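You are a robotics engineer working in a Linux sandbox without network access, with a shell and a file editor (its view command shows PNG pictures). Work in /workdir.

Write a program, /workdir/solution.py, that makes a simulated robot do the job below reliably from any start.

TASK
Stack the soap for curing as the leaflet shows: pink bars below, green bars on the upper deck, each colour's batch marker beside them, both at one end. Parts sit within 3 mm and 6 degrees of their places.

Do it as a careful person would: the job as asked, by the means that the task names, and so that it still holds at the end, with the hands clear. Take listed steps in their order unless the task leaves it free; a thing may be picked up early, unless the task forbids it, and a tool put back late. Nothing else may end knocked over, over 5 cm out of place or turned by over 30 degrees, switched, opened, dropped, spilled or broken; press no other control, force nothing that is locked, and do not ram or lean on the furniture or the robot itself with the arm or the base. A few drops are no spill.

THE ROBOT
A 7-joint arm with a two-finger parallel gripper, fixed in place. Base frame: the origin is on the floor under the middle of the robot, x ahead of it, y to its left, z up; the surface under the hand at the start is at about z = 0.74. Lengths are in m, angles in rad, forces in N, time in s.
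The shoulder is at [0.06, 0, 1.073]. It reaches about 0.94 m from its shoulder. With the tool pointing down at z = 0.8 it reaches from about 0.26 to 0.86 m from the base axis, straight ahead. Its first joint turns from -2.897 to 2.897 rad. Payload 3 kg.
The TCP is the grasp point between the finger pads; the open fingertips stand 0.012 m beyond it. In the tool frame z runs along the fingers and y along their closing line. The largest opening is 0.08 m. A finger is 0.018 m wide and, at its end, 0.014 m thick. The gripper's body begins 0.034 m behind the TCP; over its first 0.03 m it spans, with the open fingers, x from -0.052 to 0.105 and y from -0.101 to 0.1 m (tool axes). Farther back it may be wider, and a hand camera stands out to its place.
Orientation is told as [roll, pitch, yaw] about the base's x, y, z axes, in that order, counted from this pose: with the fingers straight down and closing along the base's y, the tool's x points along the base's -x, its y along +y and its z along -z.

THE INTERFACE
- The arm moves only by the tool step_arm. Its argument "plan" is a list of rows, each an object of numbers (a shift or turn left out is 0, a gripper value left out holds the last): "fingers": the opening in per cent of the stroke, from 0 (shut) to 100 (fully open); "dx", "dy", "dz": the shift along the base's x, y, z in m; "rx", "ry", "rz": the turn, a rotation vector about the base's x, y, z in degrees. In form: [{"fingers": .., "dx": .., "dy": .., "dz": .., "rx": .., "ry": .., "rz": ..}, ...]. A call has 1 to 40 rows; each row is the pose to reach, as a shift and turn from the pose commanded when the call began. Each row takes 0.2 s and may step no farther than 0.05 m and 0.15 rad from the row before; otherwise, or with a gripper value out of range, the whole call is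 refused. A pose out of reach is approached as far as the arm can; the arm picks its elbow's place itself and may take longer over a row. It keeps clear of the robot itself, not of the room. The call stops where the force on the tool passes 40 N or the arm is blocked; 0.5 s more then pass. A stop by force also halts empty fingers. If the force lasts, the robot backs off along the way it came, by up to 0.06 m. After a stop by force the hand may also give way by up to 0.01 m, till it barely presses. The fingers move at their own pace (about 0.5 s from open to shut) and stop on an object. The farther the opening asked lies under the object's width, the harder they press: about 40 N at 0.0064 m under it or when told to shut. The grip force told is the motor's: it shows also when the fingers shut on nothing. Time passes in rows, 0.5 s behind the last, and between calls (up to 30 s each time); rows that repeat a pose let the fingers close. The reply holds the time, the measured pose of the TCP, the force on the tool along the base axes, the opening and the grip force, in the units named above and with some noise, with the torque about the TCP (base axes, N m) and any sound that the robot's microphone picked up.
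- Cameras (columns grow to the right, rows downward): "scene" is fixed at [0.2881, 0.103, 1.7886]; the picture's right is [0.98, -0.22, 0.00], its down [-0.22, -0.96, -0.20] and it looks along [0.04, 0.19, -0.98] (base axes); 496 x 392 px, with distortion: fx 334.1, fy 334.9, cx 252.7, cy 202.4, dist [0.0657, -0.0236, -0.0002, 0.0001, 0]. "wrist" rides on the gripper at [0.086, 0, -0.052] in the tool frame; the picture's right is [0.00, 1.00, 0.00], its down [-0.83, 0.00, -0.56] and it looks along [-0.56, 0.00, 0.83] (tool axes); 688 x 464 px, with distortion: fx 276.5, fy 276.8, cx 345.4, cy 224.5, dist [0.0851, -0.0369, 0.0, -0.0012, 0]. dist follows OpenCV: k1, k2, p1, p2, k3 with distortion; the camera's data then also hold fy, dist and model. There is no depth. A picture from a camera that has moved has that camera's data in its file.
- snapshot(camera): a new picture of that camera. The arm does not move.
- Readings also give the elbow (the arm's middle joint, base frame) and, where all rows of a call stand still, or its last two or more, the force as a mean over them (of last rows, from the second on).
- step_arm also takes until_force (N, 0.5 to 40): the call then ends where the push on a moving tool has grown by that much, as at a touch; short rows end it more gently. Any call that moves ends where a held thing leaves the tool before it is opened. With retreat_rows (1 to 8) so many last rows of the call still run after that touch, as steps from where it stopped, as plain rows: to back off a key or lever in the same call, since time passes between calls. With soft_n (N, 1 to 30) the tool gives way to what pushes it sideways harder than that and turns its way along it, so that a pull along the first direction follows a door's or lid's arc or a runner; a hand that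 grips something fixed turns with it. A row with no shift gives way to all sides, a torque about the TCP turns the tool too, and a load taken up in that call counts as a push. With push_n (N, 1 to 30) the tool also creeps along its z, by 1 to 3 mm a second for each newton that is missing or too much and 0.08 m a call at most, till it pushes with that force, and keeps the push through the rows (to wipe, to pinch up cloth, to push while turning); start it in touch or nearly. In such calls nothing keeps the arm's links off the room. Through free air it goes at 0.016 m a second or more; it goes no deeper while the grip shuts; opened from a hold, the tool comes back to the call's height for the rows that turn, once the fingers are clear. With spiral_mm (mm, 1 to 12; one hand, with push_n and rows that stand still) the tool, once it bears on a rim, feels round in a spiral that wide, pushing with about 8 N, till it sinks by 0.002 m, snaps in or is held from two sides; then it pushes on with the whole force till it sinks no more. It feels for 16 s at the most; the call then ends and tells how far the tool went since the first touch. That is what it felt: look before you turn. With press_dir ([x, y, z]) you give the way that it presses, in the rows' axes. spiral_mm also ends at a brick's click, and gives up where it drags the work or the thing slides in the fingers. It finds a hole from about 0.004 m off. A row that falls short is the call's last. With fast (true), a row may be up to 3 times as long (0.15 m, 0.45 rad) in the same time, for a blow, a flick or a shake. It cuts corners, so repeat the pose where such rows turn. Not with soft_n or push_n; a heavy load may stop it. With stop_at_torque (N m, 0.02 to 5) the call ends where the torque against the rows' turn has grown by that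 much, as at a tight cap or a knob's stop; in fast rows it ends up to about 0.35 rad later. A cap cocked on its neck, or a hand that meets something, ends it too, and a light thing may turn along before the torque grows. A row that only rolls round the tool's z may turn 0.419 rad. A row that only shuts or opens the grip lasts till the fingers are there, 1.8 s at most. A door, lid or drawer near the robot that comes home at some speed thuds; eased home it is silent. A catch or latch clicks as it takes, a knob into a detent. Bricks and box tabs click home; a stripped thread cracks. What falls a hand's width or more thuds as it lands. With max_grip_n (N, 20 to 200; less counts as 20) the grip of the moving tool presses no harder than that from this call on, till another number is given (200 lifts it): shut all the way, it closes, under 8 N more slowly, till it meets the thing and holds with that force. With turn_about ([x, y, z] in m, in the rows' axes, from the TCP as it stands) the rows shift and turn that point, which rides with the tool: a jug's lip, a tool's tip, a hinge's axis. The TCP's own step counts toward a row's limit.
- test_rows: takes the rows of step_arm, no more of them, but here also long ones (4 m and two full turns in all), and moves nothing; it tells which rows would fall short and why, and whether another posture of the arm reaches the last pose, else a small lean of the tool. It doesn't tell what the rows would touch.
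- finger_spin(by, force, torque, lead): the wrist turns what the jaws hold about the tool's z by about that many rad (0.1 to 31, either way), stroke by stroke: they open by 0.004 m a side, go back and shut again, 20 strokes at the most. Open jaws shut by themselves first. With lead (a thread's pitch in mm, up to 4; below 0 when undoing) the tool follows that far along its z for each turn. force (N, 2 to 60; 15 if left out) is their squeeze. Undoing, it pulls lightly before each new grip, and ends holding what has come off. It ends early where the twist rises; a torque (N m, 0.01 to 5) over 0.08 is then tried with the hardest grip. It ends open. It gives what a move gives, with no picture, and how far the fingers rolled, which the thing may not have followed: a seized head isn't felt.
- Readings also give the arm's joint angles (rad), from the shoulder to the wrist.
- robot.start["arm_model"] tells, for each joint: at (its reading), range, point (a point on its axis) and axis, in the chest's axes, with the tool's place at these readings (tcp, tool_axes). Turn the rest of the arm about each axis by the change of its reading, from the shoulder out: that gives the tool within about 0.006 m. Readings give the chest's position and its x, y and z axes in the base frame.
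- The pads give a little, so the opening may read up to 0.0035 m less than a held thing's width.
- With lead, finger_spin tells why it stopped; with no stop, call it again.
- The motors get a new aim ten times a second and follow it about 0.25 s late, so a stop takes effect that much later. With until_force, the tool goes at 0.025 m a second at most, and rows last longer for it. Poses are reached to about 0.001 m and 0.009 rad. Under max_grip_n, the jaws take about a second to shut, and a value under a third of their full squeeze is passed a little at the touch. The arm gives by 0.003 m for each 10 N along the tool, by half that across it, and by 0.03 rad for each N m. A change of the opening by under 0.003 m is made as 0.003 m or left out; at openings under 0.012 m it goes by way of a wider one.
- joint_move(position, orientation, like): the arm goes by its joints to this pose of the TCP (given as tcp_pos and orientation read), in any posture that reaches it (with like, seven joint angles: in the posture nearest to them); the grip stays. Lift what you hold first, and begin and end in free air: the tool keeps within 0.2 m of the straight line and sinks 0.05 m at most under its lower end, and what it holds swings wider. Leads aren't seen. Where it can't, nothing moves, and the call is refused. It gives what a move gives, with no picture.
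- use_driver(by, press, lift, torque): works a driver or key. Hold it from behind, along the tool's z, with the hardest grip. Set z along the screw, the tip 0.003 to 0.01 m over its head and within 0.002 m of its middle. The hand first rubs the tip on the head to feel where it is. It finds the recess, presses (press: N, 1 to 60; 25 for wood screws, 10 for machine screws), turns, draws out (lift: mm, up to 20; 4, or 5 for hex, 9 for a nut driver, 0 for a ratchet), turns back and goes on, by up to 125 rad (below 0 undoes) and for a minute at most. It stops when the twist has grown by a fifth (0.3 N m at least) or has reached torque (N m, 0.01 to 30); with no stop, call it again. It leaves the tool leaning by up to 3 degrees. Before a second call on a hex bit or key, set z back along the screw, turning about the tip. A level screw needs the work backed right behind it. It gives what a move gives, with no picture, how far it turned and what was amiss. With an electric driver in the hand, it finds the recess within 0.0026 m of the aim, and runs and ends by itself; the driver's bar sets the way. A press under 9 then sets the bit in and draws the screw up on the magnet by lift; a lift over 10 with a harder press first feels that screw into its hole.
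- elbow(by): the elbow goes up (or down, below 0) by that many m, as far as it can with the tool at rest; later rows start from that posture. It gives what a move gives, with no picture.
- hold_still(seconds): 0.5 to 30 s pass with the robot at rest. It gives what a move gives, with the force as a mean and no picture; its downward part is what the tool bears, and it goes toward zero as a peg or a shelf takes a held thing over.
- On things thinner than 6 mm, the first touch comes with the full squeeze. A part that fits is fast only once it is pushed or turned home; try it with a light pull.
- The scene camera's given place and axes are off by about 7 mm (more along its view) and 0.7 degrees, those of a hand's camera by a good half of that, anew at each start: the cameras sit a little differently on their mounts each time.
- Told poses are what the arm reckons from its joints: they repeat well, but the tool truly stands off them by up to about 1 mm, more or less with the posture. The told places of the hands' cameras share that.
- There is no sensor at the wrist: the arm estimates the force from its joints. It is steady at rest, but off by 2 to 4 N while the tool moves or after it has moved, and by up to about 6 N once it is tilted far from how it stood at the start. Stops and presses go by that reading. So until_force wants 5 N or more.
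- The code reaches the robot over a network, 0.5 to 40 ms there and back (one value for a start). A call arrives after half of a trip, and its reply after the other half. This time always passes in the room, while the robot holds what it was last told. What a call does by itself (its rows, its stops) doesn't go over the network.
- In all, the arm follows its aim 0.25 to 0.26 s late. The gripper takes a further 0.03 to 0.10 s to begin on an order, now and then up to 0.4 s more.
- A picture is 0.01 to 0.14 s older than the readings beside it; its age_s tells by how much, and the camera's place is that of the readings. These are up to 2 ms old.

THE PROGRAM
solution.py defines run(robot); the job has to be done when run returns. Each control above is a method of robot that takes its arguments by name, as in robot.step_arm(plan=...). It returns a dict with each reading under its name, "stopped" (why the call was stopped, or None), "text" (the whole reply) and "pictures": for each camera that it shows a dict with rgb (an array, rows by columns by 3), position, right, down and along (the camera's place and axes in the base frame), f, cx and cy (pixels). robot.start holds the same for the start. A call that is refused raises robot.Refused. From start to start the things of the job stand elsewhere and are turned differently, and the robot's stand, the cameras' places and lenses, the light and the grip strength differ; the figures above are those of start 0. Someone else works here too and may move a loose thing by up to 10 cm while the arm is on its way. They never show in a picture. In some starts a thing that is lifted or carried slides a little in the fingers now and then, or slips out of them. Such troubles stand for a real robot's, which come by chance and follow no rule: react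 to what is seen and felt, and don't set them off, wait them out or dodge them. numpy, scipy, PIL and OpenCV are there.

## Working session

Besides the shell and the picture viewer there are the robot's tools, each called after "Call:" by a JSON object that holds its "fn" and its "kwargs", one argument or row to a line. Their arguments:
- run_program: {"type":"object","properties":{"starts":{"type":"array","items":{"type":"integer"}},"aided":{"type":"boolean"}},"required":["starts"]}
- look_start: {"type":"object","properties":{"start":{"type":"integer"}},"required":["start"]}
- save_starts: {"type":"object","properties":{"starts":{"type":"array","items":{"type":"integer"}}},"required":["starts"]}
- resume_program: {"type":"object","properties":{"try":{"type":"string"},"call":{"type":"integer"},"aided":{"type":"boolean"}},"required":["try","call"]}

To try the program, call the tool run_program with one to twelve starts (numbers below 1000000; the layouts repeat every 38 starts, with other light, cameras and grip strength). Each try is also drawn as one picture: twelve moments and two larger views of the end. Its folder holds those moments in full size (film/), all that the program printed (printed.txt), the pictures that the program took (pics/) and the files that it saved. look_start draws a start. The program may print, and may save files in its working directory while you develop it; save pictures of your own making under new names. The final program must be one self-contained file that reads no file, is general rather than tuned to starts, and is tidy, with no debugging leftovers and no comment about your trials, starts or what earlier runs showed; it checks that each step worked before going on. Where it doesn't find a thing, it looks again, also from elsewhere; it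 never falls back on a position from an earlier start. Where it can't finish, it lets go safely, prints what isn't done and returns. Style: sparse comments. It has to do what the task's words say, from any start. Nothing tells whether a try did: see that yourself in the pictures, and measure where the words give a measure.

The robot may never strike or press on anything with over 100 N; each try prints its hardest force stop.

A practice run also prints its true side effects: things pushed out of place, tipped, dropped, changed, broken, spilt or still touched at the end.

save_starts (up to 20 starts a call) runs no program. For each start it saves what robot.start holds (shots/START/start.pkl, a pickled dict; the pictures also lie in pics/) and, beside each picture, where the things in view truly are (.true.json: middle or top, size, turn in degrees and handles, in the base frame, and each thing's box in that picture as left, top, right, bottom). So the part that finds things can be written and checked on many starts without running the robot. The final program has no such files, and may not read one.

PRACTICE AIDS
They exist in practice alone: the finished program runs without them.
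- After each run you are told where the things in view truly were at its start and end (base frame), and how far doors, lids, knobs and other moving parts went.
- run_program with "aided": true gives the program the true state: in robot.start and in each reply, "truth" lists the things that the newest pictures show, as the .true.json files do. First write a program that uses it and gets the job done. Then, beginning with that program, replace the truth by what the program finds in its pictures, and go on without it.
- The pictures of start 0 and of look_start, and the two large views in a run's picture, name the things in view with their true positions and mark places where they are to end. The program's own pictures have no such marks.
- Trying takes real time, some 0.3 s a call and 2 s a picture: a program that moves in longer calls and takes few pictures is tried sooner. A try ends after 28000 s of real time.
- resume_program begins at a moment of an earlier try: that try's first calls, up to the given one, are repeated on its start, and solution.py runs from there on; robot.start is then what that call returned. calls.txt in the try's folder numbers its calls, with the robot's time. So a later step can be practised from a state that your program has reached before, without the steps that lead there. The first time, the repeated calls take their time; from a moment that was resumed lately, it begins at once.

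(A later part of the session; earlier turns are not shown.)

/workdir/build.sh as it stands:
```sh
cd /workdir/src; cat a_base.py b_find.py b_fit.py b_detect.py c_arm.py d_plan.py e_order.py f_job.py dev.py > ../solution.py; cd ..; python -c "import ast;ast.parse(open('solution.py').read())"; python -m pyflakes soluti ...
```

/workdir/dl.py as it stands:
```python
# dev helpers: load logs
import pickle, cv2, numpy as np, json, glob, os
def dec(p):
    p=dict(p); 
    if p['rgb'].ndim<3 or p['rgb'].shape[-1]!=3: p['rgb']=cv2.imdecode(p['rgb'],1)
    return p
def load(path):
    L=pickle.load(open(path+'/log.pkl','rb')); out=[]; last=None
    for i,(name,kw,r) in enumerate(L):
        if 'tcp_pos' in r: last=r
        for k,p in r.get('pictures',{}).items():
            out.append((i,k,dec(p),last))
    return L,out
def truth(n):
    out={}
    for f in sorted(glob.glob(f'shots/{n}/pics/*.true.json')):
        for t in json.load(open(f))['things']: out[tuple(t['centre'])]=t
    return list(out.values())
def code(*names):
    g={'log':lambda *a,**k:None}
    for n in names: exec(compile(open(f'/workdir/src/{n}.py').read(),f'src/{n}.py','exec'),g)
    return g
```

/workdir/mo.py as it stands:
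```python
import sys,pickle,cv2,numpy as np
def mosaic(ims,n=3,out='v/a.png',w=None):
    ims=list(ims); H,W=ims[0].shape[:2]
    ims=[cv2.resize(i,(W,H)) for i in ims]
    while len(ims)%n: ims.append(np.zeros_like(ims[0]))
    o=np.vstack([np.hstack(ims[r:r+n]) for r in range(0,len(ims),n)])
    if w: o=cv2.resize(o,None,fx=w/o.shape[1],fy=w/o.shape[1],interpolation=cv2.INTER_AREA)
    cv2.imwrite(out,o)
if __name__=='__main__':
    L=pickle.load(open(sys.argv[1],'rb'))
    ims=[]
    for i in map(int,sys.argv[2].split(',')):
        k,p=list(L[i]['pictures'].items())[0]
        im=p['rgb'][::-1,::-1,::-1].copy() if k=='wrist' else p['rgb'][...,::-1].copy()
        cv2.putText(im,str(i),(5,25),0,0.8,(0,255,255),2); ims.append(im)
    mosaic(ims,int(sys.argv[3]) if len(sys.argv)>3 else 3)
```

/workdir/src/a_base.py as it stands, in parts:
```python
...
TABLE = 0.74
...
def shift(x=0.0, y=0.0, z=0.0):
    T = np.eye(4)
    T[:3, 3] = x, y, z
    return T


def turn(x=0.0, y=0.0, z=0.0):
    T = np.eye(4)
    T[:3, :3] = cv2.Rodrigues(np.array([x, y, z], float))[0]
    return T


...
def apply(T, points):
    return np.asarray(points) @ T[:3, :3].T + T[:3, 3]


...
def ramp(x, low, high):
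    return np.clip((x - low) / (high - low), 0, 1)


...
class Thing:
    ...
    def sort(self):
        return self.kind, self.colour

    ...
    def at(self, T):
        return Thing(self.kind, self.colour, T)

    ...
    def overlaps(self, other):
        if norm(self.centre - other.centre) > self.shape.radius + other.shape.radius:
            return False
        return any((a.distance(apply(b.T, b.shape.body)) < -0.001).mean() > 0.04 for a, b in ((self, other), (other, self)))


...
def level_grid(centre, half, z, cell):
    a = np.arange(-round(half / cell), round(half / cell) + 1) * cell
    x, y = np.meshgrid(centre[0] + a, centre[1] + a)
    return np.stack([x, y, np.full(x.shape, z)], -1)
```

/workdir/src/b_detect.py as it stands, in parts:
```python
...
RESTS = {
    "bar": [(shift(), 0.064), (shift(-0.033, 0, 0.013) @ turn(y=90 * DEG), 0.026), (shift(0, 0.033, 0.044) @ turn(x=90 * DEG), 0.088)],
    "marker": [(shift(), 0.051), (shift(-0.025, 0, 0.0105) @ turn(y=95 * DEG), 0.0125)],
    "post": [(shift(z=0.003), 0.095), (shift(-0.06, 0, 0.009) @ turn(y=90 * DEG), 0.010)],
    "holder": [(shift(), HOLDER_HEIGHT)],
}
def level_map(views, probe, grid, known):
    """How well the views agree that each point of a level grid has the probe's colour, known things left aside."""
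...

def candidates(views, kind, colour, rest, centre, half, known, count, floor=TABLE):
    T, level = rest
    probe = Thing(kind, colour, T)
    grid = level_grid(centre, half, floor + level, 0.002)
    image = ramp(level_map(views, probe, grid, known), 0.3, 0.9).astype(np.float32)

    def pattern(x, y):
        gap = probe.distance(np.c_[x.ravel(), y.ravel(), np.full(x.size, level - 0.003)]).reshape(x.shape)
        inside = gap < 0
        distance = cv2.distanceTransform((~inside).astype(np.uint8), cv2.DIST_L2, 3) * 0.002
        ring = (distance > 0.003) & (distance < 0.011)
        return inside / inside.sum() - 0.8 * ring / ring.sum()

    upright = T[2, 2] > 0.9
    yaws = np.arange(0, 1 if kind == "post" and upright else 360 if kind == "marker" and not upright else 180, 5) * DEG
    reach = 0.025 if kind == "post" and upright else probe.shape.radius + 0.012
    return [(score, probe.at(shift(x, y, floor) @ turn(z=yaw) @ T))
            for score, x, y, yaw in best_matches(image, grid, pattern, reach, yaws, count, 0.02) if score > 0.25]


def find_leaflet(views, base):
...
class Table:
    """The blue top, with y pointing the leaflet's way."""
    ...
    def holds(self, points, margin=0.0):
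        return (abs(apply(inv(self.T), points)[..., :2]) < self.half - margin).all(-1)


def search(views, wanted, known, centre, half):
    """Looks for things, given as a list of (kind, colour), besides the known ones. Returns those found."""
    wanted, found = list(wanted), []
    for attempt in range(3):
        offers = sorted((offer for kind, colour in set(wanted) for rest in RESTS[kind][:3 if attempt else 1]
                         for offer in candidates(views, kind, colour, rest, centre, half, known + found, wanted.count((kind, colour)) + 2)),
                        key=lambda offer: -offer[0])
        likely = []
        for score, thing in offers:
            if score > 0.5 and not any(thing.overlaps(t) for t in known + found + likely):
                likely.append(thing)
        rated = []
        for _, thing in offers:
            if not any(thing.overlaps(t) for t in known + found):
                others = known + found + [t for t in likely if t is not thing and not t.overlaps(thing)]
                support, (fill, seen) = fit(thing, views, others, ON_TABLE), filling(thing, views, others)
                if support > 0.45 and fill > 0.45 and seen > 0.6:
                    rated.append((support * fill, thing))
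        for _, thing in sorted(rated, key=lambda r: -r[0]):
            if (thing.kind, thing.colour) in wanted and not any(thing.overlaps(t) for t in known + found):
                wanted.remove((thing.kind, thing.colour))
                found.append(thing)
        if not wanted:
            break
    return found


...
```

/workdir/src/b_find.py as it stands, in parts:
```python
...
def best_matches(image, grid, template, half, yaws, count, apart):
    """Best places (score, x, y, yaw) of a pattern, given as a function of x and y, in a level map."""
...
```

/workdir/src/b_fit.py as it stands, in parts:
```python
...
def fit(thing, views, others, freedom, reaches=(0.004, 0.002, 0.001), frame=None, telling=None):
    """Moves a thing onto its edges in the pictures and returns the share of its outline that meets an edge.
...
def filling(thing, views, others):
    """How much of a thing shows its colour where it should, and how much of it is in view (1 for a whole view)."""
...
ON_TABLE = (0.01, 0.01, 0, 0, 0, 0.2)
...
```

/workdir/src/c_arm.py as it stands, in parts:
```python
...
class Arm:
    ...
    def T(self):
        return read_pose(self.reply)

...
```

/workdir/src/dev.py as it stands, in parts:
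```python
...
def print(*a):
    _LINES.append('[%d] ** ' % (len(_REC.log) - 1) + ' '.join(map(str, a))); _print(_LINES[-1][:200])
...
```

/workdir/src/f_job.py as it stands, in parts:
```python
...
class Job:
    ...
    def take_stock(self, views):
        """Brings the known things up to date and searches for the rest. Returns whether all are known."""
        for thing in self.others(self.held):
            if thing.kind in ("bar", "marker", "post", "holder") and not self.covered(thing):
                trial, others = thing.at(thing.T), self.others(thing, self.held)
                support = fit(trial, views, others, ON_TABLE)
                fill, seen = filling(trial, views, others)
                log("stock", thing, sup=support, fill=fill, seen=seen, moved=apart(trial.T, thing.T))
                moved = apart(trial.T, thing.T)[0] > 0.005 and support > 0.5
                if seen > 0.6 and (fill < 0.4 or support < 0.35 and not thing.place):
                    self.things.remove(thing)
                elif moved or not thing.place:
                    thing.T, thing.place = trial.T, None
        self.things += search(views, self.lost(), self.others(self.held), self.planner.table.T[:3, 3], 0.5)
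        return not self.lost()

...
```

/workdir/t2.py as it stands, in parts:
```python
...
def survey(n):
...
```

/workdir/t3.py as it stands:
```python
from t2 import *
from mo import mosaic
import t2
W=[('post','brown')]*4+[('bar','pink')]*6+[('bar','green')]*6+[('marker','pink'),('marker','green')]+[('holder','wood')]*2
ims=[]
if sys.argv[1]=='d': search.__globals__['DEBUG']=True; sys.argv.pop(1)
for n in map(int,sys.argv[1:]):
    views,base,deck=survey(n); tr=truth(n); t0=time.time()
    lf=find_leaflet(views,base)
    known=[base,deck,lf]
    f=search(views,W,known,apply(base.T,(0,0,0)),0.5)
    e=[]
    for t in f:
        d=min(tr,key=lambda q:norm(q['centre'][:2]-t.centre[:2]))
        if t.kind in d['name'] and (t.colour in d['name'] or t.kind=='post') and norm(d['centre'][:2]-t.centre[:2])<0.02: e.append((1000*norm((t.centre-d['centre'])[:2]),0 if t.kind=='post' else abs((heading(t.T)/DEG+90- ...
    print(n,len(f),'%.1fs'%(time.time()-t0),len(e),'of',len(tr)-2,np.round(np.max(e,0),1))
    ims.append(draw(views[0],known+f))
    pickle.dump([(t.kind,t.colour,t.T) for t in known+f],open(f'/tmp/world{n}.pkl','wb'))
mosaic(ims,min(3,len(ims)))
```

View /workdir/v/a.png

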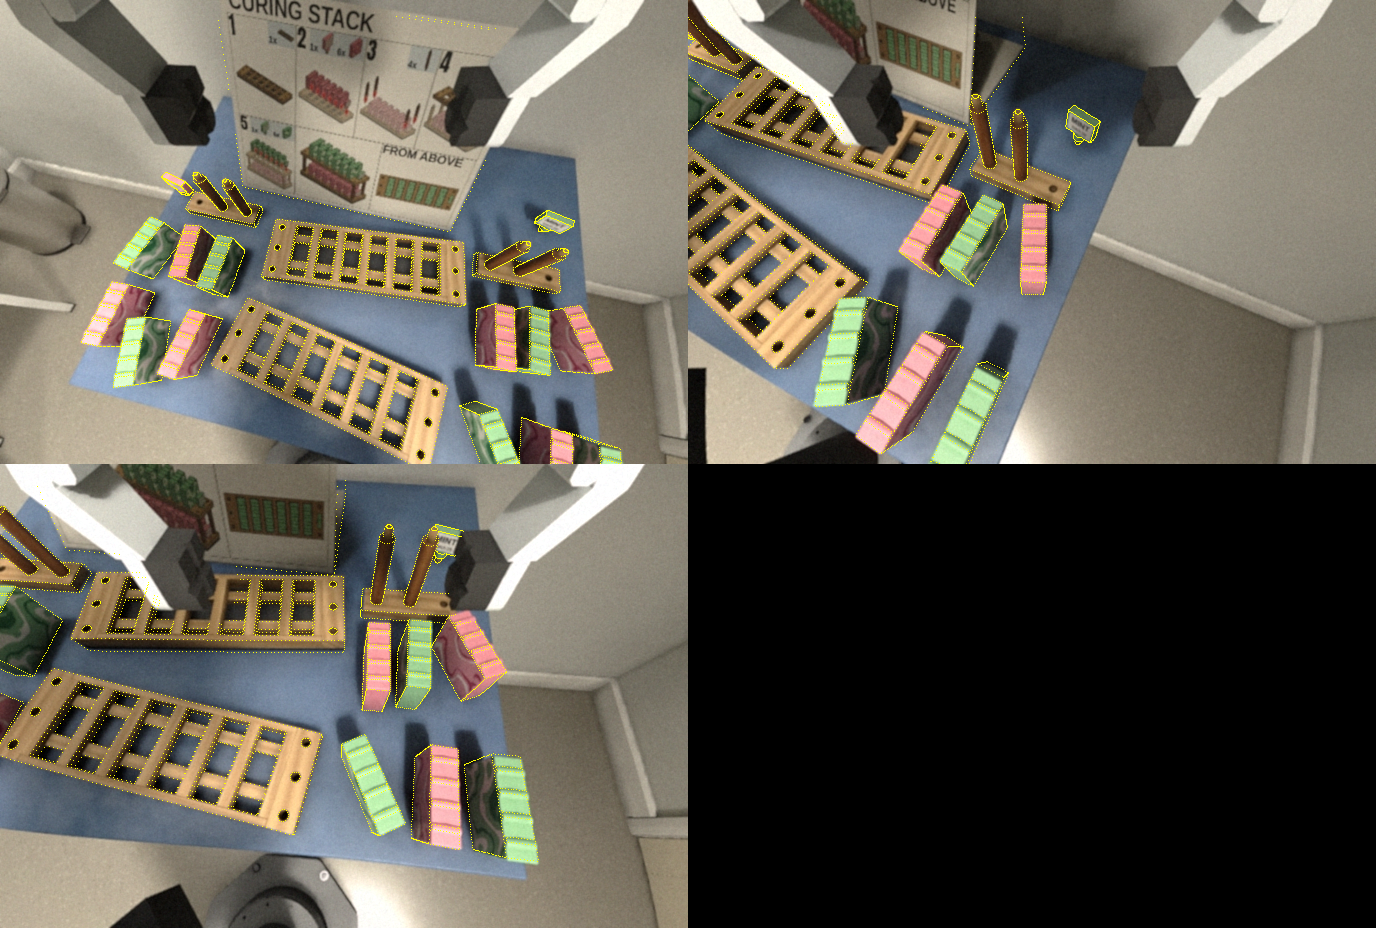

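```bash
cd /workdir; cat > t19.py <<'E'
from t2 import *
W=[('post','brown')]*4+[('bar','pink')]*6+[('bar','green')]*6+[('marker','pink'),('marker','green')]+[('holder','wood')]*2
for n in map(int,sys.argv[1:]):
    views,base,deck=survey(n)
    lf=find_leaflet(views,base); known=[base,deck,lf]
    f=search(views,W,known,base.centre,0.5)
    rows=[]
    for t in f:
        o=[k for k in known+f if k is not t]
        rows.append((round(fit(t.at(t.T),views,o,ON_TABLE),2),round(float(filling(t,views,o)[0]),2),t.kind))
    rows.sort(key=lambda r:r[0]+r[1]); print(n,len(f),'worst true',[(float(a),b,c) for a,b,c in rows[:3]])
    bad=[]
    for kind,colour in set(W):
        for k,rest in enumerate(RESTS[kind]):
            for s,t in candidates(views,kind,colour,rest,base.centre,0.5,known+f,2):
                if not any(t.overlaps(q) for q in known+f):
                    sup=fit(t,views,known+f,ON_TABLE); fi,se=filling(t,views,known+f)
                    if se>0.6: bad.append((round(float(sup),2),round(float(fi),2),round(float(s),2),kind,k))
    bad.sort(key=lambda r:-r[0]-r[1]); print('   best false',bad[:3])
E
(python t19.py 0 2 3 5 6 7 > /tmp/a.txt &  python t19.py 9 10 13 14 17 18 > /tmp/b.txt; wait); cat /tmp/a.txt /tmp/b.txt
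```

```text
0 20 worst true [(0.59, 0.76, 'bar'), (0.72, 0.74, 'marker'), (0.79, 0.72, 'bar')]
   best false [(0.36, 0.69, 0.54, 'marker', 0), (0.28, 0.69, 0.52, 'marker', 0), (0.44, 0.48, 0.65, 'marker', 0)]
2 20 worst true [(0.55, 0.75, 'bar'), (0.55, 0.87, 'bar'), (0.73, 0.7, 'bar')]
   best false [(0.32, 0.85, 0.68, 'marker', 0), (0.29, 0.74, 0.59, 'marker', 0), (0.29, 0.59, 0.28, 'post', 0)]
3 20 worst true [(0.61, 0.7, 'bar'), (0.69, 0.8, 'bar'), (0.64, 0.89, 'bar')]
   best false [(0.36, 0.73, 0.63, 'marker', 0), (0.23, 0.68, 0.62, 'marker', 0), (0.23, 0.64, 0.43, 'post', 0)]
5 19 worst true [(0.54, 0.81, 'bar'), (0.6, 0.85, 'bar'), (0.64, 0.85, 'bar')]
   best false [(0.44, 0.9, 0.54, 'marker', 0), (0.37, 0.8, 0.94, 'bar', 0), (0.26, 0.85, 0.6, 'marker', 0)]
6 20 worst true [(0.54, 0.86, 'bar'), (0.69, 0.76, 'marker'), (0.73, 0.76, 'marker')]
   best false [(0.18, 0.86, 0.69, 'marker', 0), (0.2, 0.82, 0.67, 'marker', 0), (0.21, 0.73, 0.63, 'marker', 0)]
7 20 worst true [(0.64, 0.78, 'bar'), (0.6, 0.87, 'holder'), (0.62, 0.87, 'bar')]
   best false [(0.24, 0.85, 0.68, 'marker', 0), (0.34, 0.73, 0.34, 'post', 0), (0.31, 0.69, 0.52, 'marker', 0)]
9 20 worst true [(0.65, 0.8, 'bar'), (0.77, 0.69, 'marker'), (0.64, 0.85, 'bar')]
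   best false [(0.2, 0.83, 0.71, 'marker', 0), (0.21, 0.8, 0.69, 'marker', 0), (0.26, 0.74, 0.62, 'marker', 0)]
10 20 worst true [(0.65, 0.74, 'bar'), (0.74, 0.74, 'marker'), (0.63, 0.85, 'bar')]
   best false [(0.53, 0.88, 0.64, 'marker', 0), (0.28, 0.85, 0.64, 'marker', 0), (0.49, 0.58, 0.31, 'post', 1)]
13 20 worst true [(0.67, 0.79, 'bar'), (0.67, 0.82, 'bar'), (0.71, 0.83, 'holder')]
   best false [(0.5, 0.69, 0.68, 'marker', 0), (0.25, 0.79, 0.68, 'marker', 0), (0.25, 0.7, 0.65, 'marker', 0)]
14 20 worst true [(0.69, 0.78, 'bar'), (0.73, 0.8, 'bar'), (0.73, 0.85, 'bar')]
   best false [(0.39, 0.83, 0.75, 'marker', 0), (0.29, 0.83, 0.65, 'marker', 0), (0.28, 0.74, 0.63, 'marker', 0)]
17 20 worst true [(0.81, 0.73, 'bar'), (0.68, 0.87, 'bar'), (0.8, 0.76, 'marker')]
   best false [(0.34, 0.88, 0.72, 'marker', 0), (0.4, 0.72, 0.76, 'marker', 0), (0.34, 0.77, 0.68, 'marker', 0)]
18 20 worst true [(0.62, 0.76, 'bar'), (0.66, 0.74, 'bar'), (0.57, 0.83, 'bar')]
   best false [(0.4, 0.65, 0.63, 'marker', 0), (0.21, 0.81, 0.61, 'marker', 0), (0.25, 0.74, 0.75, 'marker', 0)]
```

```bash
cd /workdir; python - <<'E'
import re
p='src/b_detect.py'; s=open(p).read()
s=s.replace('def search(views, wanted, known, centre, half):','def search(views, wanted, known, table):')
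s=s.replace('for offer in candidates(views, kind, colour, rest, centre, half, known + found, wanted.count((kind, colour)) + 2)),',
 'for offer in candidates(views, kind, colour, rest, table, known + found, wanted.count((kind, colour)) + 2)),')
s=s.replace('if support > 0.45 and fill > 0.45 and seen > 0.6:','if support > (0.3 if thing.kind == "bar" else 0.45) and fill > 0.45 and seen > 0.6:')
s=s.replace('def candidates(views, kind, colour, rest, centre, half, known, count, floor=TABLE):','def candidates(views, kind, colour, rest, table, known, count):')
s=s.replace('''    grid = level_grid(centre, half, floor + level, 0.002)
    image = ramp(level_map(views, probe, grid, known), 0.3, 0.9).astype(np.float32)
''','''    grid = level_grid(table.T[:2, 3], 0.5, TABLE + level, 0.002)
    image = ramp(level_map(views, probe, grid, known), 0.3, 0.9).astype(np.float32)
''')
s=s.replace('''    return [(score, probe.at(shift(x, y, floor) @ turn(z=yaw) @ T))
            for score, x, y, yaw in best_matches(image, grid, pattern, reach, yaws, count, 0.02) if score > 0.25]''','''    return [(score, probe.at(shift(x, y, TABLE) @ turn(z=yaw) @ T))
            for score, x, y, yaw in best_matches(image * table.holds(grid, -0.04), grid, pattern, reach, yaws, count, 0.02)
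            if score > 0.25 and table.holds((x, y, TABLE), -0.01)]''')
open(p,'w').write(s)
p='src/f_job.py'; s=open(p).read()
s=s.replace('self.planner.table.T[:3, 3], 0.5)','self.planner.table)')
open(p,'w').write(s)
for p in ('t3.py','t19.py'):
    s=open(p).read()
    s=s.replace('f=search(views,W,known,apply(base.T,(0,0,0)),0.5)','tb=Table(views,lf); f=search(views,W,known,tb)').replace('f=search(views,W,known,base.centre,0.5)','tb=Table(views,lf); f=search(views,W,known,tb)').replace('rest,base.centre,0.5,known+f,2','rest,tb,known+f,2')
    open(p,'w').write(s)
E
(python t19.py 0 2 3 5 6 7 > /tmp/a.txt &  python t19.py 9 10 13 14 17 18 > /tmp/b.txt; wait); cat /tmp/a.txt /tmp/b.txt; sh build.sh
```

```text
0 20 worst true [(0.6, 0.76, 'bar'), (0.72, 0.74, 'marker'), (0.78, 0.72, 'bar')]
   best false [(0.36, 0.7, 0.54, 'marker', 0), (0.39, 0.66, 0.32, 'post', 0), (0.44, 0.6, 0.67, 'marker', 0)]
2 20 worst true [(0.54, 0.75, 'bar'), (0.71, 0.7, 'bar'), (0.55, 0.87, 'bar')]
   best false [(0.33, 0.86, 0.7, 'marker', 0), (0.28, 0.75, 0.58, 'marker', 0), (0.23, 0.73, 0.52, 'marker', 0)]
3 20 worst true [(0.61, 0.7, 'bar'), (0.69, 0.8, 'bar'), (0.65, 0.89, 'bar')]
   best false [(0.39, 0.75, 0.65, 'marker', 0), (0.43, 0.67, 0.44, 'post', 0), (0.28, 0.63, 0.61, 'marker', 0)]
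5 20 worst true [(0.54, 0.81, 'bar'), (0.59, 0.81, 'bar'), (0.6, 0.85, 'bar')]
   best false [(0.27, 0.85, 0.6, 'marker', 0), (0.42, 0.66, 0.67, 'marker', 0), (0.24, 0.8, 0.68, 'marker', 0)]
6 20 worst true [(0.54, 0.86, 'bar'), (0.69, 0.76, 'marker'), (0.73, 0.76, 'marker')]
   best false [(0.32, 0.78, 0.62, 'marker', 0), (0.19, 0.88, 0.7, 'marker', 0), (0.26, 0.8, 0.65, 'marker', 0)]
7 20 worst true [(0.64, 0.78, 'bar'), (0.6, 0.87, 'holder'), (0.63, 0.87, 'bar')]
   best false [(0.35, 0.72, 0.34, 'post', 0), (0.21, 0.84, 0.67, 'marker', 0), (0.29, 0.58, 0.68, 'marker', 0)]
9 20 worst true [(0.65, 0.8, 'bar'), (0.77, 0.69, 'marker'), (0.64, 0.85, 'bar')]
   best false [(0.22, 0.84, 0.72, 'marker', 0), (0.19, 0.82, 0.61, 'marker', 0), (0.21, 0.8, 0.67, 'marker', 0)]
10 20 worst true [(0.66, 0.74, 'bar'), (0.74, 0.74, 'marker'), (0.63, 0.85, 'bar')]
   best false [(0.43, 0.85, 0.64, 'marker', 0), (0.24, 0.83, 0.64, 'marker', 0), (0.34, 0.7, 0.43, 'post', 0)]
13 20 worst true [(0.67, 0.79, 'bar'), (0.67, 0.82, 'bar'), (0.71, 0.83, 'holder')]
   best false [(0.54, 0.72, 0.68, 'marker', 0), (0.24, 0.77, 0.68, 'marker', 0), (0.25, 0.74, 0.62, 'marker', 0)]
14 20 worst true [(0.69, 0.77, 'bar'), (0.72, 0.8, 'bar'), (0.72, 0.85, 'bar')]
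   best false [(0.4, 0.82, 0.76, 'marker', 0), (0.3, 0.78, 0.62, 'marker', 0), (0.26, 0.82, 0.66, 'marker', 0)]
17 20 worst true [(0.82, 0.73, 'bar'), (0.8, 0.76, 'marker'), (0.68, 0.88, 'bar')]
   best false [(0.39, 0.77, 0.66, 'marker', 0), (0.3, 0.79, 0.58, 'marker', 0), (0.44, 0.55, 0.71, 'marker', 0)]
18 20 worst true [(0.6, 0.76, 'bar'), (0.58, 0.83, 'bar'), (0.68, 0.74, 'bar')]
   best false [(0.28, 0.89, 0.69, 'marker', 0), (0.21, 0.91, 0.7, 'marker', 0), (0.27, 0.67, 0.7, 'marker', 0)]
```

Call:
{"fn": "run_program", "kwargs": {
  "starts": [39,42,46,49,50,53,54,57]
}}

```text
start 39: the program ran to its end; ended at 408 s after 257 calls; force stops 0; side effects: none; picture: runs/011_start39/film.png
truly, at the start (base frame, m): rack base middle [0.493, 0.373, 0.754], turned -50.0 degrees; upper deck middle [0.383, 0.249, 0.749], turned -42.0 degrees; rack post middle [0.366, 0.552, 0.804], turned 45.0 degrees; rack post middle [0.332, 0.586, 0.804], turned 45.0 degrees; rack post middle [0.687, 0.231, 0.804], turned 45.0 degrees; rack post middle [0.721, 0.197, 0.804], turned 45.0 degrees; pink soap bar middle [0.181, 0.359, 0.773], turned -136.0 degrees; pink soap bar middle [0.117, 0.481, 0.773], turned 47.0 degrees; pink soap bar middle [0.543, 0.02, 0.773], turned 47.0 degrees; pink soap bar middle [0.247, 0.503, 0.773], turned 47.0 degrees; pink soap bar middle [0.616, 0.172, 0.773], turned 46.0 degrees; pink soap bar middle [0.685, 0.051, 0.773], turned 38.0 degrees; pink batch marker middle [0.37, 0.671, 0.765], turned -16.0 degrees; green soap bar middle [0.138, 0.407, 0.773], turned 49.0 degrees; green soap bar middle [0.492, 0.059, 0.773], turned 44.0 degrees; green soap bar middle [0.59, -0.031, 0.773], turned 26.0 degrees
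truly, at the end (base frame, m): rack base middle [0.493, 0.373, 0.754], turned -50.0 degrees; upper deck middle [0.492, 0.373, 0.872], turned -51.0 degrees; rack post middle [0.561, 0.226, 0.815], turned 27.0 degrees; rack post middle [0.361, 0.468, 0.815], turned 22.0 degrees; rack post middle [0.423, 0.52, 0.815], turned 111.0 degrees; pink soap bar middle [0.479, 0.389, 0.793], turned -140.0 degrees; pink soap bar middle [0.566, 0.283, 0.793], turned 40.0 degrees; pink soap bar middle [0.508, 0.353, 0.793], turned 40.0 degrees; pink soap bar middle [0.418, 0.461, 0.793], turned 40.0 degrees; pink soap bar middle [0.448, 0.423, 0.793], turned 40.0 degrees; pink soap bar middle [0.536, 0.317, 0.793], turned 40.0 degrees; green soap bar middle [0.449, 0.424, 0.906], turned 40.0 degrees; green soap bar middle [0.478, 0.388, 0.906], turned 40.0 degrees; green soap bar middle [0.506, 0.353, 0.906], turned 39.0 degrees; green soap bar middle [0.418, 0.461, 0.906], turned 40.0 degrees; green soap bar middle [0.566, 0.282, 0.906], turned 39.0 degrees
[257] ** The stack is complete.
258 calls, 68 pictures, 586 s, cpu 46 s

start 42: the program ran to its end; ended at 234 s after 154 calls; force stops 0; side effects: none; picture: runs/011_start42/film.png
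truly, at the start (base frame, m): rack base middle [0.564, -0.034, 0.754], turned -92.0 degrees; upper deck middle [0.354, -0.053, 0.749], turned -94.0 degrees; rack post middle [0.599, 0.182, 0.804], turned 0.0 degrees; rack post middle [0.599, 0.23, 0.804], turned 0.0 degrees; rack post middle [0.599, -0.272, 0.804], turned 0.0 degrees; rack post middle [0.599, -0.32, 0.804], turned 0.0 degrees; pink soap bar middle [0.377, 0.162, 0.773], turned 5.0 degrees; pink soap bar middle [0.356, 0.31, 0.773], turned -1.0 degrees; pink soap bar middle [0.348, -0.317, 0.773], turned -8.0 degrees; pink soap bar middle [0.503, 0.233, 0.773], turned -2.0 degrees; pink soap bar middle [0.487, -0.249, 0.773], turned -18.0 degrees; pink soap bar middle [0.485, -0.4, 0.773], turned -1.0 degrees; pink batch marker middle [0.764, 0.284, 0.765], turned 90.0 degrees; green soap bar middle [0.396, 0.227, 0.773], turned 15.0 degrees; green soap bar middle [0.359, -0.267, 0.773], turned -4.0 degrees; green soap bar middle [0.339, -0.398, 0.773], turned 39.0 degrees
truly, at the end (base frame, m): rack base middle [0.564, -0.034, 0.754], turned -92.0 degrees; upper deck middle [0.354, -0.053, 0.749], turned -94.0 degrees; rack post middle [0.528, 0.124, 0.816], turned -31.0 degrees; rack post middle [0.519, -0.189, 0.816], turned -60.0 degrees; rack post middle [0.608, 0.121, 0.816], turned 37.0 degrees; rack post middle [0.6, -0.193, 0.816], turned -4.0 degrees; pink soap bar middle [0.562, -0.011, 0.793], turned -3.0 degrees; pink soap bar middle [0.56, -0.105, 0.793], turned -2.0 degrees; pink soap bar middle [0.561, -0.059, 0.793], turned -2.0 degrees; pink soap bar middle [0.561, -0.15, 0.793], turned -2.0 degrees; pink soap bar middle [0.566, 0.081, 0.793], turned -2.0 degrees; pink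 batch marker middle [0.559, -0.191, 0.78], turned 178.0 degrees; green soap bar middle [0.396, 0.227, 0.773], turned 15.0 degrees; green soap bar middle [0.359, -0.267, 0.773], turned -4.0 degrees; green soap bar middle [0.339, -0.398, 0.773], turned 39.0 degrees; green soap bar middle [0.5, 0.172, 0.773], turned 3.0 degrees
[154] ** Not finished: there is no room or reach for moving the deck.
155 calls, 42 pictures, 316 s, cpu 28 s

start 46: the program ran to its end; ended at 158 s after 110 calls; force stops 0; side effects: none; picture: runs/011_start46/film.png
truly, at the start (base frame, m): rack base middle [0.438, 0.5, 0.754], turned -38.0 degrees; upper deck middle [0.313, 0.411, 0.749], turned -44.0 degrees; rack post middle [0.295, 0.694, 0.804], turned 45.0 degrees; rack post middle [0.261, 0.728, 0.804], turned 45.0 degrees; rack post middle [0.616, 0.373, 0.804], turned 45.0 degrees; rack post middle [0.65, 0.339, 0.804], turned 45.0 degrees; pink soap bar middle [0.135, 0.521, 0.773], turned 43.0 degrees; pink soap bar middle [0.043, 0.595, 0.773], turned 30.0 degrees; pink soap bar middle [0.463, 0.167, 0.773], turned -135.0 degrees; pink soap bar middle [0.175, 0.633, 0.773], turned 45.0 degrees; pink soap bar middle [0.541, 0.3, 0.773], turned 37.0 degrees; pink soap bar middle [0.58, 0.172, 0.773], turned 51.0 degrees; pink batch marker middle [0.205, 0.792, 0.765], turned 82.0 degrees; green soap bar middle [0.088, 0.555, 0.773], turned 45.0 degrees; green soap bar middle [0.441, 0.21, 0.773], turned 42.0 degrees; green soap bar middle [0.505, 0.091, 0.773], turned -114.0 degrees
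truly, at the end (base frame, m): rack base middle [0.438, 0.5, 0.754], turned -38.0 degrees; upper deck middle [0.313, 0.411, 0.749], turned -44.0 degrees; rack post middle [0.295, 0.694, 0.804], turned 45.0 degrees; rack post middle [0.261, 0.728, 0.804], turned 45.0 degrees; rack post middle [0.616, 0.373, 0.804], turned 45.0 degrees; rack post middle [0.65, 0.339, 0.804], turned 45.0 degrees; pink soap bar middle [0.135, 0.521, 0.773], turned 43.0 degrees; pink soap bar middle [0.043, 0.595, 0.773], turned 30.0 degrees; pink soap bar middle [0.463, 0.167, 0.773], turned -135.0 degrees; pink soap bar middle [0.175, 0.633, 0.773], turned 45.0 degrees; pink soap bar middle [0.541, 0.3, 0.773], turned 37.0 degrees; pink soap bar middle [0.58, 0.172, 0.773], turned 51.0 degrees; pink batch marker middle [0.205, 0.792, 0.765], turned 82.0 degrees; green soap bar middle [0.088, 0.555, 0.773], turned 45.0 degrees; green soap bar middle [0.441, 0.21, 0.773], turned 42.0 degrees; green soap bar middle [0.505, 0.091, 0.773], turned -114.0 degrees
[20] ** the arm doesn't get there; looking again
[38] ** the arm doesn't get there; looking again
[56] ** the arm doesn't get there; looking again
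[74] ** the arm doesn't get there; looking again
[92] ** the arm doesn't get there; looking again
[110] ** the arm doesn't get there; looking again
[110] ** Not finished: too many setbacks.
111 calls, 49 pictures, 196 s, cpu 22 s

start 49: the program ran to its end; ended at 160 s after 110 calls; force stops 0; side effects: none; picture: runs/011_start49/film.png
truly, at the start (base frame, m): rack base middle [0.245, 0.554, 0.754], turned -170.0 degrees; upper deck middle [0.24, 0.373, 0.749], turned 7.0 degrees; rack post middle [0.018, 0.599, 0.804], turned 90.0 degrees; rack post middle [-0.03, 0.599, 0.804], turned 90.0 degrees; rack post middle [0.472, 0.599, 0.804], turned 90.0 degrees; rack post middle [0.52, 0.599, 0.804], turned 90.0 degrees; pink soap bar middle [0.026, 0.393, 0.773], turned 80.0 degrees; pink soap bar middle [-0.087, 0.345, 0.773], turned 95.0 degrees; pink soap bar middle [0.513, 0.345, 0.773], turned 82.0 degrees; pink soap bar middle [-0.028, 0.479, 0.773], turned 91.0 degrees; pink soap bar middle [0.472, 0.492, 0.773], turned 84.0 degrees; pink soap bar middle [0.59, 0.524, 0.773], turned 138.0 degrees; pink batch marker middle [-0.014, 0.786, 0.765], turned -101.0 degrees; green soap bar middle [-0.031, 0.338, 0.773], turned 79.0 degrees; green soap bar middle [0.457, 0.387, 0.773], turned 92.0 degrees; green soap bar middle [0.581, 0.354, 0.773], turned 106.0 degrees
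truly, at the end (base frame, m): rack base middle [0.245, 0.554, 0.754], turned -170.0 degrees; upper deck middle [0.24, 0.373, 0.749], turned 7.0 degrees; rack post middle [0.018, 0.599, 0.804], turned 90.0 degrees; rack post middle [-0.03, 0.599, 0.804], turned 90.0 degrees; rack post middle [0.472, 0.599, 0.804], turned 90.0 degrees; rack post middle [0.52, 0.599, 0.804], turned 90.0 degrees; pink soap bar middle [0.026, 0.393, 0.773], turned 80.0 degrees; pink soap bar middle [-0.087, 0.345, 0.773], turned 95.0 degrees; pink soap bar middle [0.513, 0.345, 0.773], turned 82.0 degrees; pink soap bar middle [-0.028, 0.479, 0.773], turned 91.0 degrees; pink soap bar middle [0.472, 0.492, 0.773], turned 84.0 degrees; pink soap bar middle [0.59, 0.524, 0.773], turned 138.0 degrees; pink batch marker middle [-0.014, 0.786, 0.765], turned -101.0 degrees; green soap bar middle [-0.031, 0.338, 0.773], turned 79.0 degrees; green soap bar middle [0.457, 0.387, 0.773], turned 92.0 degrees; green soap bar middle [0.581, 0.354, 0.773], turned 106.0 degrees
[20] ** the arm doesn't get there; looking again
[38] ** the arm doesn't get there; looking again
[56] ** the arm doesn't get there; looking again
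[74] ** the arm doesn't get there; looking again
[92] ** the arm doesn't get there; looking again
[110] ** the arm doesn't get there; looking again
[110] ** Not finished: too many setbacks.
111 calls, 49 pictures, 193 s, cpu 21 s

start 50: the program ran to its end; ended at 158 s after 110 calls; force stops 0; side effects: none; picture: runs/011_start50/film.png
truly, at the start (base frame, m): rack base middle [0.428, 0.444, 0.754], turned -43.0 degrees; upper deck middle [0.335, 0.322, 0.749], turned -47.0 degrees; rack post middle [0.33, 0.658, 0.804], turned 45.0 degrees; rack post middle [0.296, 0.692, 0.804], turned 45.0 degrees; rack post middle [0.651, 0.337, 0.804], turned 45.0 degrees; rack post middle [0.685, 0.303, 0.804], turned 45.0 degrees; pink soap bar middle [0.168, 0.447, 0.773], turned 45.0 degrees; pink soap bar middle [0.038, 0.561, 0.773], turned 43.0 degrees; pink soap bar middle [0.492, 0.114, 0.773], turned 31.0 degrees; pink soap bar middle [0.206, 0.627, 0.773], turned -66.0 degrees; pink soap bar middle [0.572, 0.29, 0.773], turned 48.0 degrees; pink soap bar middle [0.648, 0.184, 0.773], turned 52.0 degrees; pink batch marker middle [0.283, 0.751, 0.765], turned 37.0 degrees; green soap bar middle [0.142, 0.546, 0.773], turned 67.0 degrees; green soap bar middle [0.479, 0.177, 0.773], turned 43.0 degrees; green soap bar middle [0.571, 0.105, 0.773], turned 47.0 degrees
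truly, at the end (base frame, m): rack base middle [0.428, 0.444, 0.754], turned -43.0 degrees; upper deck middle [0.335, 0.322, 0.749], turned -47.0 degrees; rack post middle [0.33, 0.658, 0.804], turned 45.0 degrees; rack post middle [0.296, 0.692, 0.804], turned 45.0 degrees; rack post middle [0.651, 0.337, 0.804], turned 45.0 degrees; rack post middle [0.685, 0.303, 0.804], turned 45.0 degrees; pink soap bar middle [0.168, 0.447, 0.773], turned 45.0 degrees; pink soap bar middle [0.038, 0.561, 0.773], turned 43.0 degrees; pink soap bar middle [0.492, 0.114, 0.773], turned 31.0 degrees; pink soap bar middle [0.206, 0.627, 0.773], turned -66.0 degrees; pink soap bar middle [0.572, 0.29, 0.773], turned 48.0 degrees; pink soap bar middle [0.648, 0.184, 0.773], turned 52.0 degrees; pink batch marker middle [0.283, 0.751, 0.765], turned 37.0 degrees; green soap bar middle [0.142, 0.546, 0.773], turned 67.0 degrees; green soap bar middle [0.479, 0.177, 0.773], turned 43.0 degrees; green soap bar middle [0.571, 0.105, 0.773], turned 47.0 degrees
[20] ** the arm doesn't get there; looking again
[38] ** the arm doesn't get there; looking again
[56] ** the arm doesn't get there; looking again
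[74] ** the arm doesn't get there; looking again
[92] ** the arm doesn't get there; looking again
[110] ** the arm doesn't get there; looking again
[110] ** Not finished: too many setbacks.
111 calls, 49 pictures, 201 s, cpu 24 s

start 53: the program crashed; ended at 301 s after 191 calls; force stops 0; side effects: none; picture: runs/011_start53/film.png
truly, at the start (base frame, m): rack base middle [0.398, 0.495, 0.754], turned -45.0 degrees; upper deck middle [0.3, 0.378, 0.749], turned -45.0 degrees; rack post middle [0.295, 0.694, 0.804], turned 45.0 degrees; rack post middle [0.261, 0.728, 0.804], turned 45.0 degrees; rack post middle [0.616, 0.373, 0.804], turned 45.0 degrees; rack post middle [0.65, 0.339, 0.804], turned 45.0 degrees; pink soap bar middle [0.115, 0.497, 0.773], turned 24.0 degrees; pink soap bar middle [0.049, 0.605, 0.773], turned -121.0 degrees; pink soap bar middle [0.485, 0.167, 0.773], turned -147.0 degrees; pink soap bar middle [0.194, 0.651, 0.773], turned 46.0 degrees; pink soap bar middle [0.53, 0.312, 0.773], turned 27.0 degrees; pink soap bar middle [0.641, 0.225, 0.773], turned 160.0 degrees; pink batch marker middle [0.214, 0.807, 0.765], turned -74.0 degrees; green soap bar middle [0.094, 0.568, 0.773], turned 42.0 degrees; green soap bar middle [0.34, 0.202, 0.773], turned -39.0 degrees; green soap bar middle [0.553, 0.151, 0.773], turned -144.0 degrees
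truly, at the end (base frame, m): rack base middle [0.398, 0.495, 0.754], turned -45.0 degrees; upper deck middle [0.299, 0.377, 0.749], turned -45.0 degrees; rack post middle [0.482, 0.356, 0.816], turned 15.0 degrees; rack post middle [0.26, 0.577, 0.816], turned 24.0 degrees; rack post middle [0.538, 0.412, 0.816], turned 57.0 degrees; rack post middle [0.316, 0.633, 0.816], turned 121.0 degrees; pink soap bar middle [0.448, 0.444, 0.793], turned 45.0 degrees; pink soap bar middle [0.416, 0.478, 0.793], turned -135.0 degrees; pink soap bar middle [0.382, 0.509, 0.793], turned -135.0 degrees; pink soap bar middle [0.316, 0.575, 0.793], turned 45.0 degrees; pink soap bar middle [0.48, 0.412, 0.793], turned 45.0 degrees; pink soap bar middle [0.351, 0.542, 0.793], turned -135.0 degrees; pink batch marker middle [0.51, 0.384, 0.78], turned 45.0 degrees; green soap bar middle [0.094, 0.568, 0.773], turned 42.0 degrees; green soap bar middle [0.34, 0.202, 0.773], turned -39.0 degrees; green soap bar middle [0.553, 0.151, 0.773], turned -144.0 degrees
[173] ** STOP stopped in row 2: the held thing left the tool; the commanded pose is now the measured one
[173] ** the deck slipped out; looking again
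192 calls, 54 pictures, 405 s, cpu 34 s
Traceback (most recent call last):
  File "solution.py", line 1598, in run
    try: _run(rec)
         ~~~~^^^^^
  File "solution.py", line 1554, in run
    job.work()
    ~~~~~~~~^^
  File "solution.py", line 1539, in work
    move = self.planner.next_move(self.held and self.grasp._replace(after=inv(self.in_hand)), self.held)
  File "solution.py", line 1243, in next_move
    raise Failure(f"there is no room or reach for moving the {errands[0][1][0]}")
                                                              ~~~~~~~~~~~~~^^^
IndexError: list index out of range

start 54: the program ran to its end; ended at 153 s after 104 calls; force stops 0; side effects: none; picture: runs/011_start54/film.png
truly, at the start (base frame, m): rack base middle [0.693, -0.047, 0.754], turned -93.0 degrees; upper deck middle [0.537, -0.052, 0.749], turned -85.0 degrees; rack post middle [0.749, 0.182, 0.804], turned 0.0 degrees; rack post middle [0.749, 0.23, 0.804], turned 0.0 degrees; rack post middle [0.749, -0.272, 0.804], turned 0.0 degrees; rack post middle [0.749, -0.32, 0.804], turned 0.0 degrees; pink soap bar middle [0.516, 0.158, 0.773], turned -2.0 degrees; pink soap bar middle [0.526, 0.291, 0.773], turned 13.0 degrees; pink soap bar middle [0.507, -0.343, 0.773], turned -4.0 degrees; pink soap bar middle [0.646, 0.231, 0.773], turned 9.0 degrees; pink soap bar middle [0.649, -0.259, 0.773], turned 3.0 degrees; pink soap bar middle [0.634, -0.387, 0.773], turned -17.0 degrees; pink batch marker middle [0.911, 0.229, 0.765], turned 150.0 degrees; green soap bar middle [0.539, 0.227, 0.773], turned 10.0 degrees; green soap bar middle [0.518, -0.286, 0.773], turned 1.0 degrees; green soap bar middle [0.482, -0.399, 0.773], turned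 -175.0 degrees
truly, at the end (base frame, m): rack base middle [0.693, -0.047, 0.754], turned -93.0 degrees; upper deck middle [0.537, -0.052, 0.749], turned -85.0 degrees; rack post middle [0.749, 0.182, 0.804], turned 0.0 degrees; rack post middle [0.749, 0.23, 0.804], turned 0.0 degrees; rack post middle [0.749, -0.272, 0.804], turned 0.0 degrees; rack post middle [0.749, -0.32, 0.804], turned 0.0 degrees; pink soap bar middle [0.693, -0.071, 0.793], turned -3.0 degrees; pink soap bar middle [0.688, -0.117, 0.793], turned -3.0 degrees; pink soap bar middle [0.694, -0.025, 0.793], turned -3.0 degrees; pink soap bar middle [0.698, 0.021, 0.793], turned -2.0 degrees; pink soap bar middle [0.699, 0.068, 0.793], turned -3.0 degrees; pink soap bar middle [0.688, -0.162, 0.793], turned -2.0 degrees; pink batch marker middle [0.911, 0.229, 0.765], turned 150.0 degrees; green soap bar middle [0.539, 0.227, 0.773], turned 10.0 degrees; green soap bar middle [0.518, -0.286, 0.773], turned 1.0 degrees; green soap bar middle [0.482, -0.399, 0.773], turned -175.0 degrees
[104] ** Not finished: there is no room or reach for moving the pink marker.
105 calls, 30 pictures, 221 s, cpu 27 s

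start 57: the program ran to its end; ended at 157 s after 110 calls; force stops 0; side effects: none; picture: runs/011_start57/film.png
truly, at the start (base frame, m): rack base middle [0.476, 0.429, 0.754], turned -50.0 degrees; upper deck middle [0.358, 0.31, 0.749], turned -48.0 degrees; rack post middle [0.366, 0.623, 0.804], turned 45.0 degrees; rack post middle [0.332, 0.657, 0.804], turned 45.0 degrees; rack post middle [0.687, 0.302, 0.804], turned 45.0 degrees; rack post middle [0.721, 0.268, 0.804], turned 45.0 degrees; pink soap bar middle [0.211, 0.464, 0.773], turned 46.0 degrees; pink soap bar middle [0.086, 0.503, 0.773], turned -141.0 degrees; pink soap bar middle [0.566, 0.083, 0.773], turned 53.0 degrees; pink soap bar middle [0.252, 0.578, 0.773], turned 50.0 degrees; pink soap bar middle [0.618, 0.241, 0.773], turned 39.0 degrees; pink soap bar middle [0.72, 0.157, 0.773], turned -79.0 degrees; pink batch marker middle [0.335, 0.741, 0.765], turned -31.0 degrees; green soap bar middle [0.154, 0.482, 0.773], turned 29.0 degrees; green soap bar middle [0.522, 0.121, 0.773], turned 56.0 degrees; green soap bar middle [0.65, 0.084, 0.773], turned 38.0 degrees
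truly, at the end (base frame, m): rack base middle [0.476, 0.429, 0.754], turned -50.0 degrees; upper deck middle [0.358, 0.31, 0.749], turned -48.0 degrees; rack post middle [0.366, 0.623, 0.804], turned 45.0 degrees; rack post middle [0.332, 0.657, 0.804], turned 45.0 degrees; rack post middle [0.687, 0.302, 0.804], turned 45.0 degrees; rack post middle [0.721, 0.268, 0.804], turned 45.0 degrees; pink soap bar middle [0.211, 0.464, 0.773], turned 46.0 degrees; pink soap bar middle [0.086, 0.503, 0.773], turned -141.0 degrees; pink soap bar middle [0.566, 0.083, 0.773], turned 53.0 degrees; pink soap bar middle [0.252, 0.578, 0.773], turned 50.0 degrees; pink soap bar middle [0.618, 0.241, 0.773], turned 39.0 degrees; pink soap bar middle [0.72, 0.157, 0.773], turned -79.0 degrees; pink batch marker middle [0.335, 0.741, 0.765], turned -31.0 degrees; green soap bar middle [0.154, 0.482, 0.773], turned 29.0 degrees; green soap bar middle [0.522, 0.121, 0.773], turned 56.0 degrees; green soap bar middle [0.65, 0.084, 0.773], turned 38.0 degrees
[20] ** the arm doesn't get there; looking again
[38] ** the arm doesn't get there; looking again
[56] ** the arm doesn't get there; looking again
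[74] ** the arm doesn't get there; looking again
[92] ** the arm doesn't get there; looking again
[110] ** the arm doesn't get there; looking again
[110] ** Not finished: too many setbacks.
111 calls, 49 pictures, 192 s, cpu 20 s
```

```bash
cd /workdir/runs; head -3 011_start46/log.txt | cut -c1-200; grep -h MOVE 011_start{46,49,50,57}/log.txt | head -30; echo; grep -v stock 011_start53/log.txt | tail -22 | cut -c1-220; echo; grep -h "MOVE" 011_start42/log.txt;  cat /workdir/t7.py
```

```text
[20] MOVE pink marker cost=2.15 to=('marker', 'pink')
[20] ** the arm doesn't get there; looking again
[38] stock pink bar sup=0.85 fill=1.00 seen=2.00 moved=0.3mm/0.1°
[20] MOVE pink marker cost=2.15 to=('marker', 'pink')
[38] MOVE pink marker cost=2.66 to=('marker', 'pink')
[56] MOVE pink marker cost=3.73 to=('marker', 'pink')
[74] MOVE pink marker cost=3.81 to=('marker', 'pink')
[92] MOVE pink marker cost=3.75 to=('marker', 'pink')
[110] MOVE pink marker cost=3.74 to=('marker', 'pink')
[20] MOVE pink marker cost=3.19 to=('marker', 'pink')
[38] MOVE pink marker cost=3.96 to=('marker', 'pink')
[56] MOVE pink marker cost=3.46 to=('marker', 'pink')
[74] MOVE pink marker cost=3.52 to=('marker', 'pink')
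[92] MOVE pink marker cost=3.59 to=('marker', 'pink')
[110] MOVE pink marker cost=3.41 to=('marker', 'pink')
[20] MOVE pink marker cost=3.59 to=('marker', 'pink')
[38] MOVE pink marker cost=3.52 to=('marker', 'pink')
[56] MOVE pink marker cost=3.51 to=('marker', 'pink')
[74] MOVE pink marker cost=3.57 to=('marker', 'pink')
[92] MOVE pink marker cost=3.92 to=('marker', 'pink')
[110] MOVE pink marker cost=3.72 to=('marker', 'pink')
[20] MOVE pink marker cost=1.34 to=('marker', 'pink')
[38] MOVE pink marker cost=1.35 to=('marker', 'pink')
[56] MOVE pink marker cost=1.37 to=('marker', 'pink')
[74] MOVE pink marker cost=1.34 to=('marker', 'pink')
[92] MOVE pink marker cost=1.33 to=('marker', 'pink')
[110] MOVE pink marker cost=1.37 to=('marker', 'pink')

[139] locate base kept=0.78 best=0.77 moved=0.4mm/0.0°
[141] down post off=(0.3 0.5 -18.2) r=(0.2 -0.0 -0.0) touched=True short=0.00 f=(0.1 1.2 0.6)
[144] put post sup=0.83 d=(1.2 0.3 0.0) r=(0.0 0.0 -1.4)
[144] MOVE post cost=0.01 to=('post', 'brown')
[146] locate post kept=0.84 best=0.84 moved=0.3mm/2.3°
[148] grip post width=17.40 off=(-0.2 -0.2 0.1) r=(0.1 0.1 -0.2)
[151] load post first=0.70 sup=0.70 d=(-0.1 -0.4 0.7) r=(0.2 0.1 0.0)
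[151] locate base kept=0.50 best=0.53 moved=0.6mm/0.1°
[153] down post off=(0.3 -0.0 -17.6) r=(-0.1 -0.2 0.1) touched=True short=0.00 f=(-0.2 -0.2 2.6)
[156] put post sup=0.86 d=(0.5 0.6 0.0) r=(0.0 0.0 3.0)
[156] MOVE post cost=0.09 to=('post', 'brown')
[158] locate post kept=0.81 best=0.81 moved=0.2mm/1.8°
[160] grip post width=17.40 off=(-0.0 -0.3 0.3) r=(-0.0 -0.2 0.1)
[163] load post first=0.72 sup=0.72 d=(-0.5 0.2 0.5) r=(0.0 -0.0 0.0)
[163] locate base kept=0.52 best=0.54 moved=0.4mm/0.0°
[165] down post off=(0.3 -0.0 -18.1) r=(0.1 0.1 -0.3) touched=True short=0.00 f=(0.0 -0.3 1.6)
[168] put post sup=0.81 d=(0.2 0.6 0.0) r=(0.0 0.0 1.0)
[168] MOVE deck cost=1.70 to=('deck', 'wood')
[170] locate deck kept=0.72 best=0.70 moved=0.2mm/0.0°
[172] grip deck width=15.50 off=(-0.1 -0.1 0.1) r=(0.1 0.0 -0.2)
[173] ** STOP stopped in row 2: the held thing left the tool; the commanded pose is now the measured one
[173] ** the deck slipped out; looking again

[20] MOVE pink marker cost=0.84 to=('marker', 'pink')
[34] MOVE pink bar cost=0.78 to=('bar', 'pink')
[46] MOVE pink bar cost=2.00 to=('bar', 'pink')
[58] MOVE pink bar cost=1.99 to=('bar', 'pink')
[70] MOVE pink bar cost=2.07 to=('bar', 'pink')
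[82] MOVE pink bar cost=2.69 to=('bar', 'pink')
[94] MOVE pink bar cost=3.58 to=('bar', 'pink')
[106] MOVE post cost=0.02 to=('post', 'brown')
[118] MOVE post cost=0.00 to=('post', 'brown')
[130] MOVE post cost=0.06 to=('post', 'brown')
[142] MOVE post cost=0.00 to=('post', 'brown')
import sys,time
from dl import *
globals().update(code('a_base','b_find','b_fit','b_detect','c_arm','d_plan','e_order'))
import t2
for n in map(int,sys.argv[1:]):
    L,P=load(f'runs/007_start{n}'); kin=Kinematics(L[0][2])
    W=[Thing(*w) for w in pickle.load(open(f'/tmp/world{n}.pkl','rb'))]; base,deck,lf=W[:3]
    if not os.path.exists(f'/tmp/table{n}.npy'): np.save(f'/tmp/table{n}.npy',Table(t2.survey(n)[0],lf).T)
    table=Table.__new__(Table); table.T=np.load(f'/tmp/table{n}.npy')
    pl=Planner(W,table,kin); out=[]; T0=time.time(); A=read_pose(L[-2][2]); rows=0
    while any(pl.missing()) and len(out)<40:
        t0=time.time()
        try: m=pl.next_move()
        except Failure as e: out.append(str(e)); break
        t=m.thing; G=m.grasp; dt=time.time()-t0
        ln=lambda T:round(np.degrees(np.arccos(min(1,-T[2,2]))))
        B=at_height(t.T@G.before,max((t.T@G.before)[2,3]+0.05,0.835)); sp=pl.space(W,t)
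        r1=pl.space(W).route(A,B,sp.rate(t.T@G.before,G.span,t)[1]); C=shift(z=m.place.depth+0.02)@m.goal@G.after
        r2=sp.route(shift(z=0.02)@t.T@G.before,C,G.width,(t.shape,inv(G.after))); A=shift(z=0.05)@m.goal@G.after
        l=(ln(t.T@G.before),ln(m.goal@G.after))
        out.append((t.colour[0] if t.kind in('bar','marker') else '')+f'{t.kind[0].upper()}{m.cost:.1f}'+(f'/{l[0]},{l[1]}' if sum(l)>2 else '')+('' if m.place.wants else '>'+getattr(m.place.support,'kind','table'))+('' if r1 else '!1')+('' if r2 else '!2')+(f'({dt:.0f}s)' if dt>4 else '')); rows+=len(r1 or [])+len(r2 or [])
        t.T=m.goal; t.place=m.place
    print(n,*out,'%.0fs'%(time.time()-T0),rows,flush=True)
```

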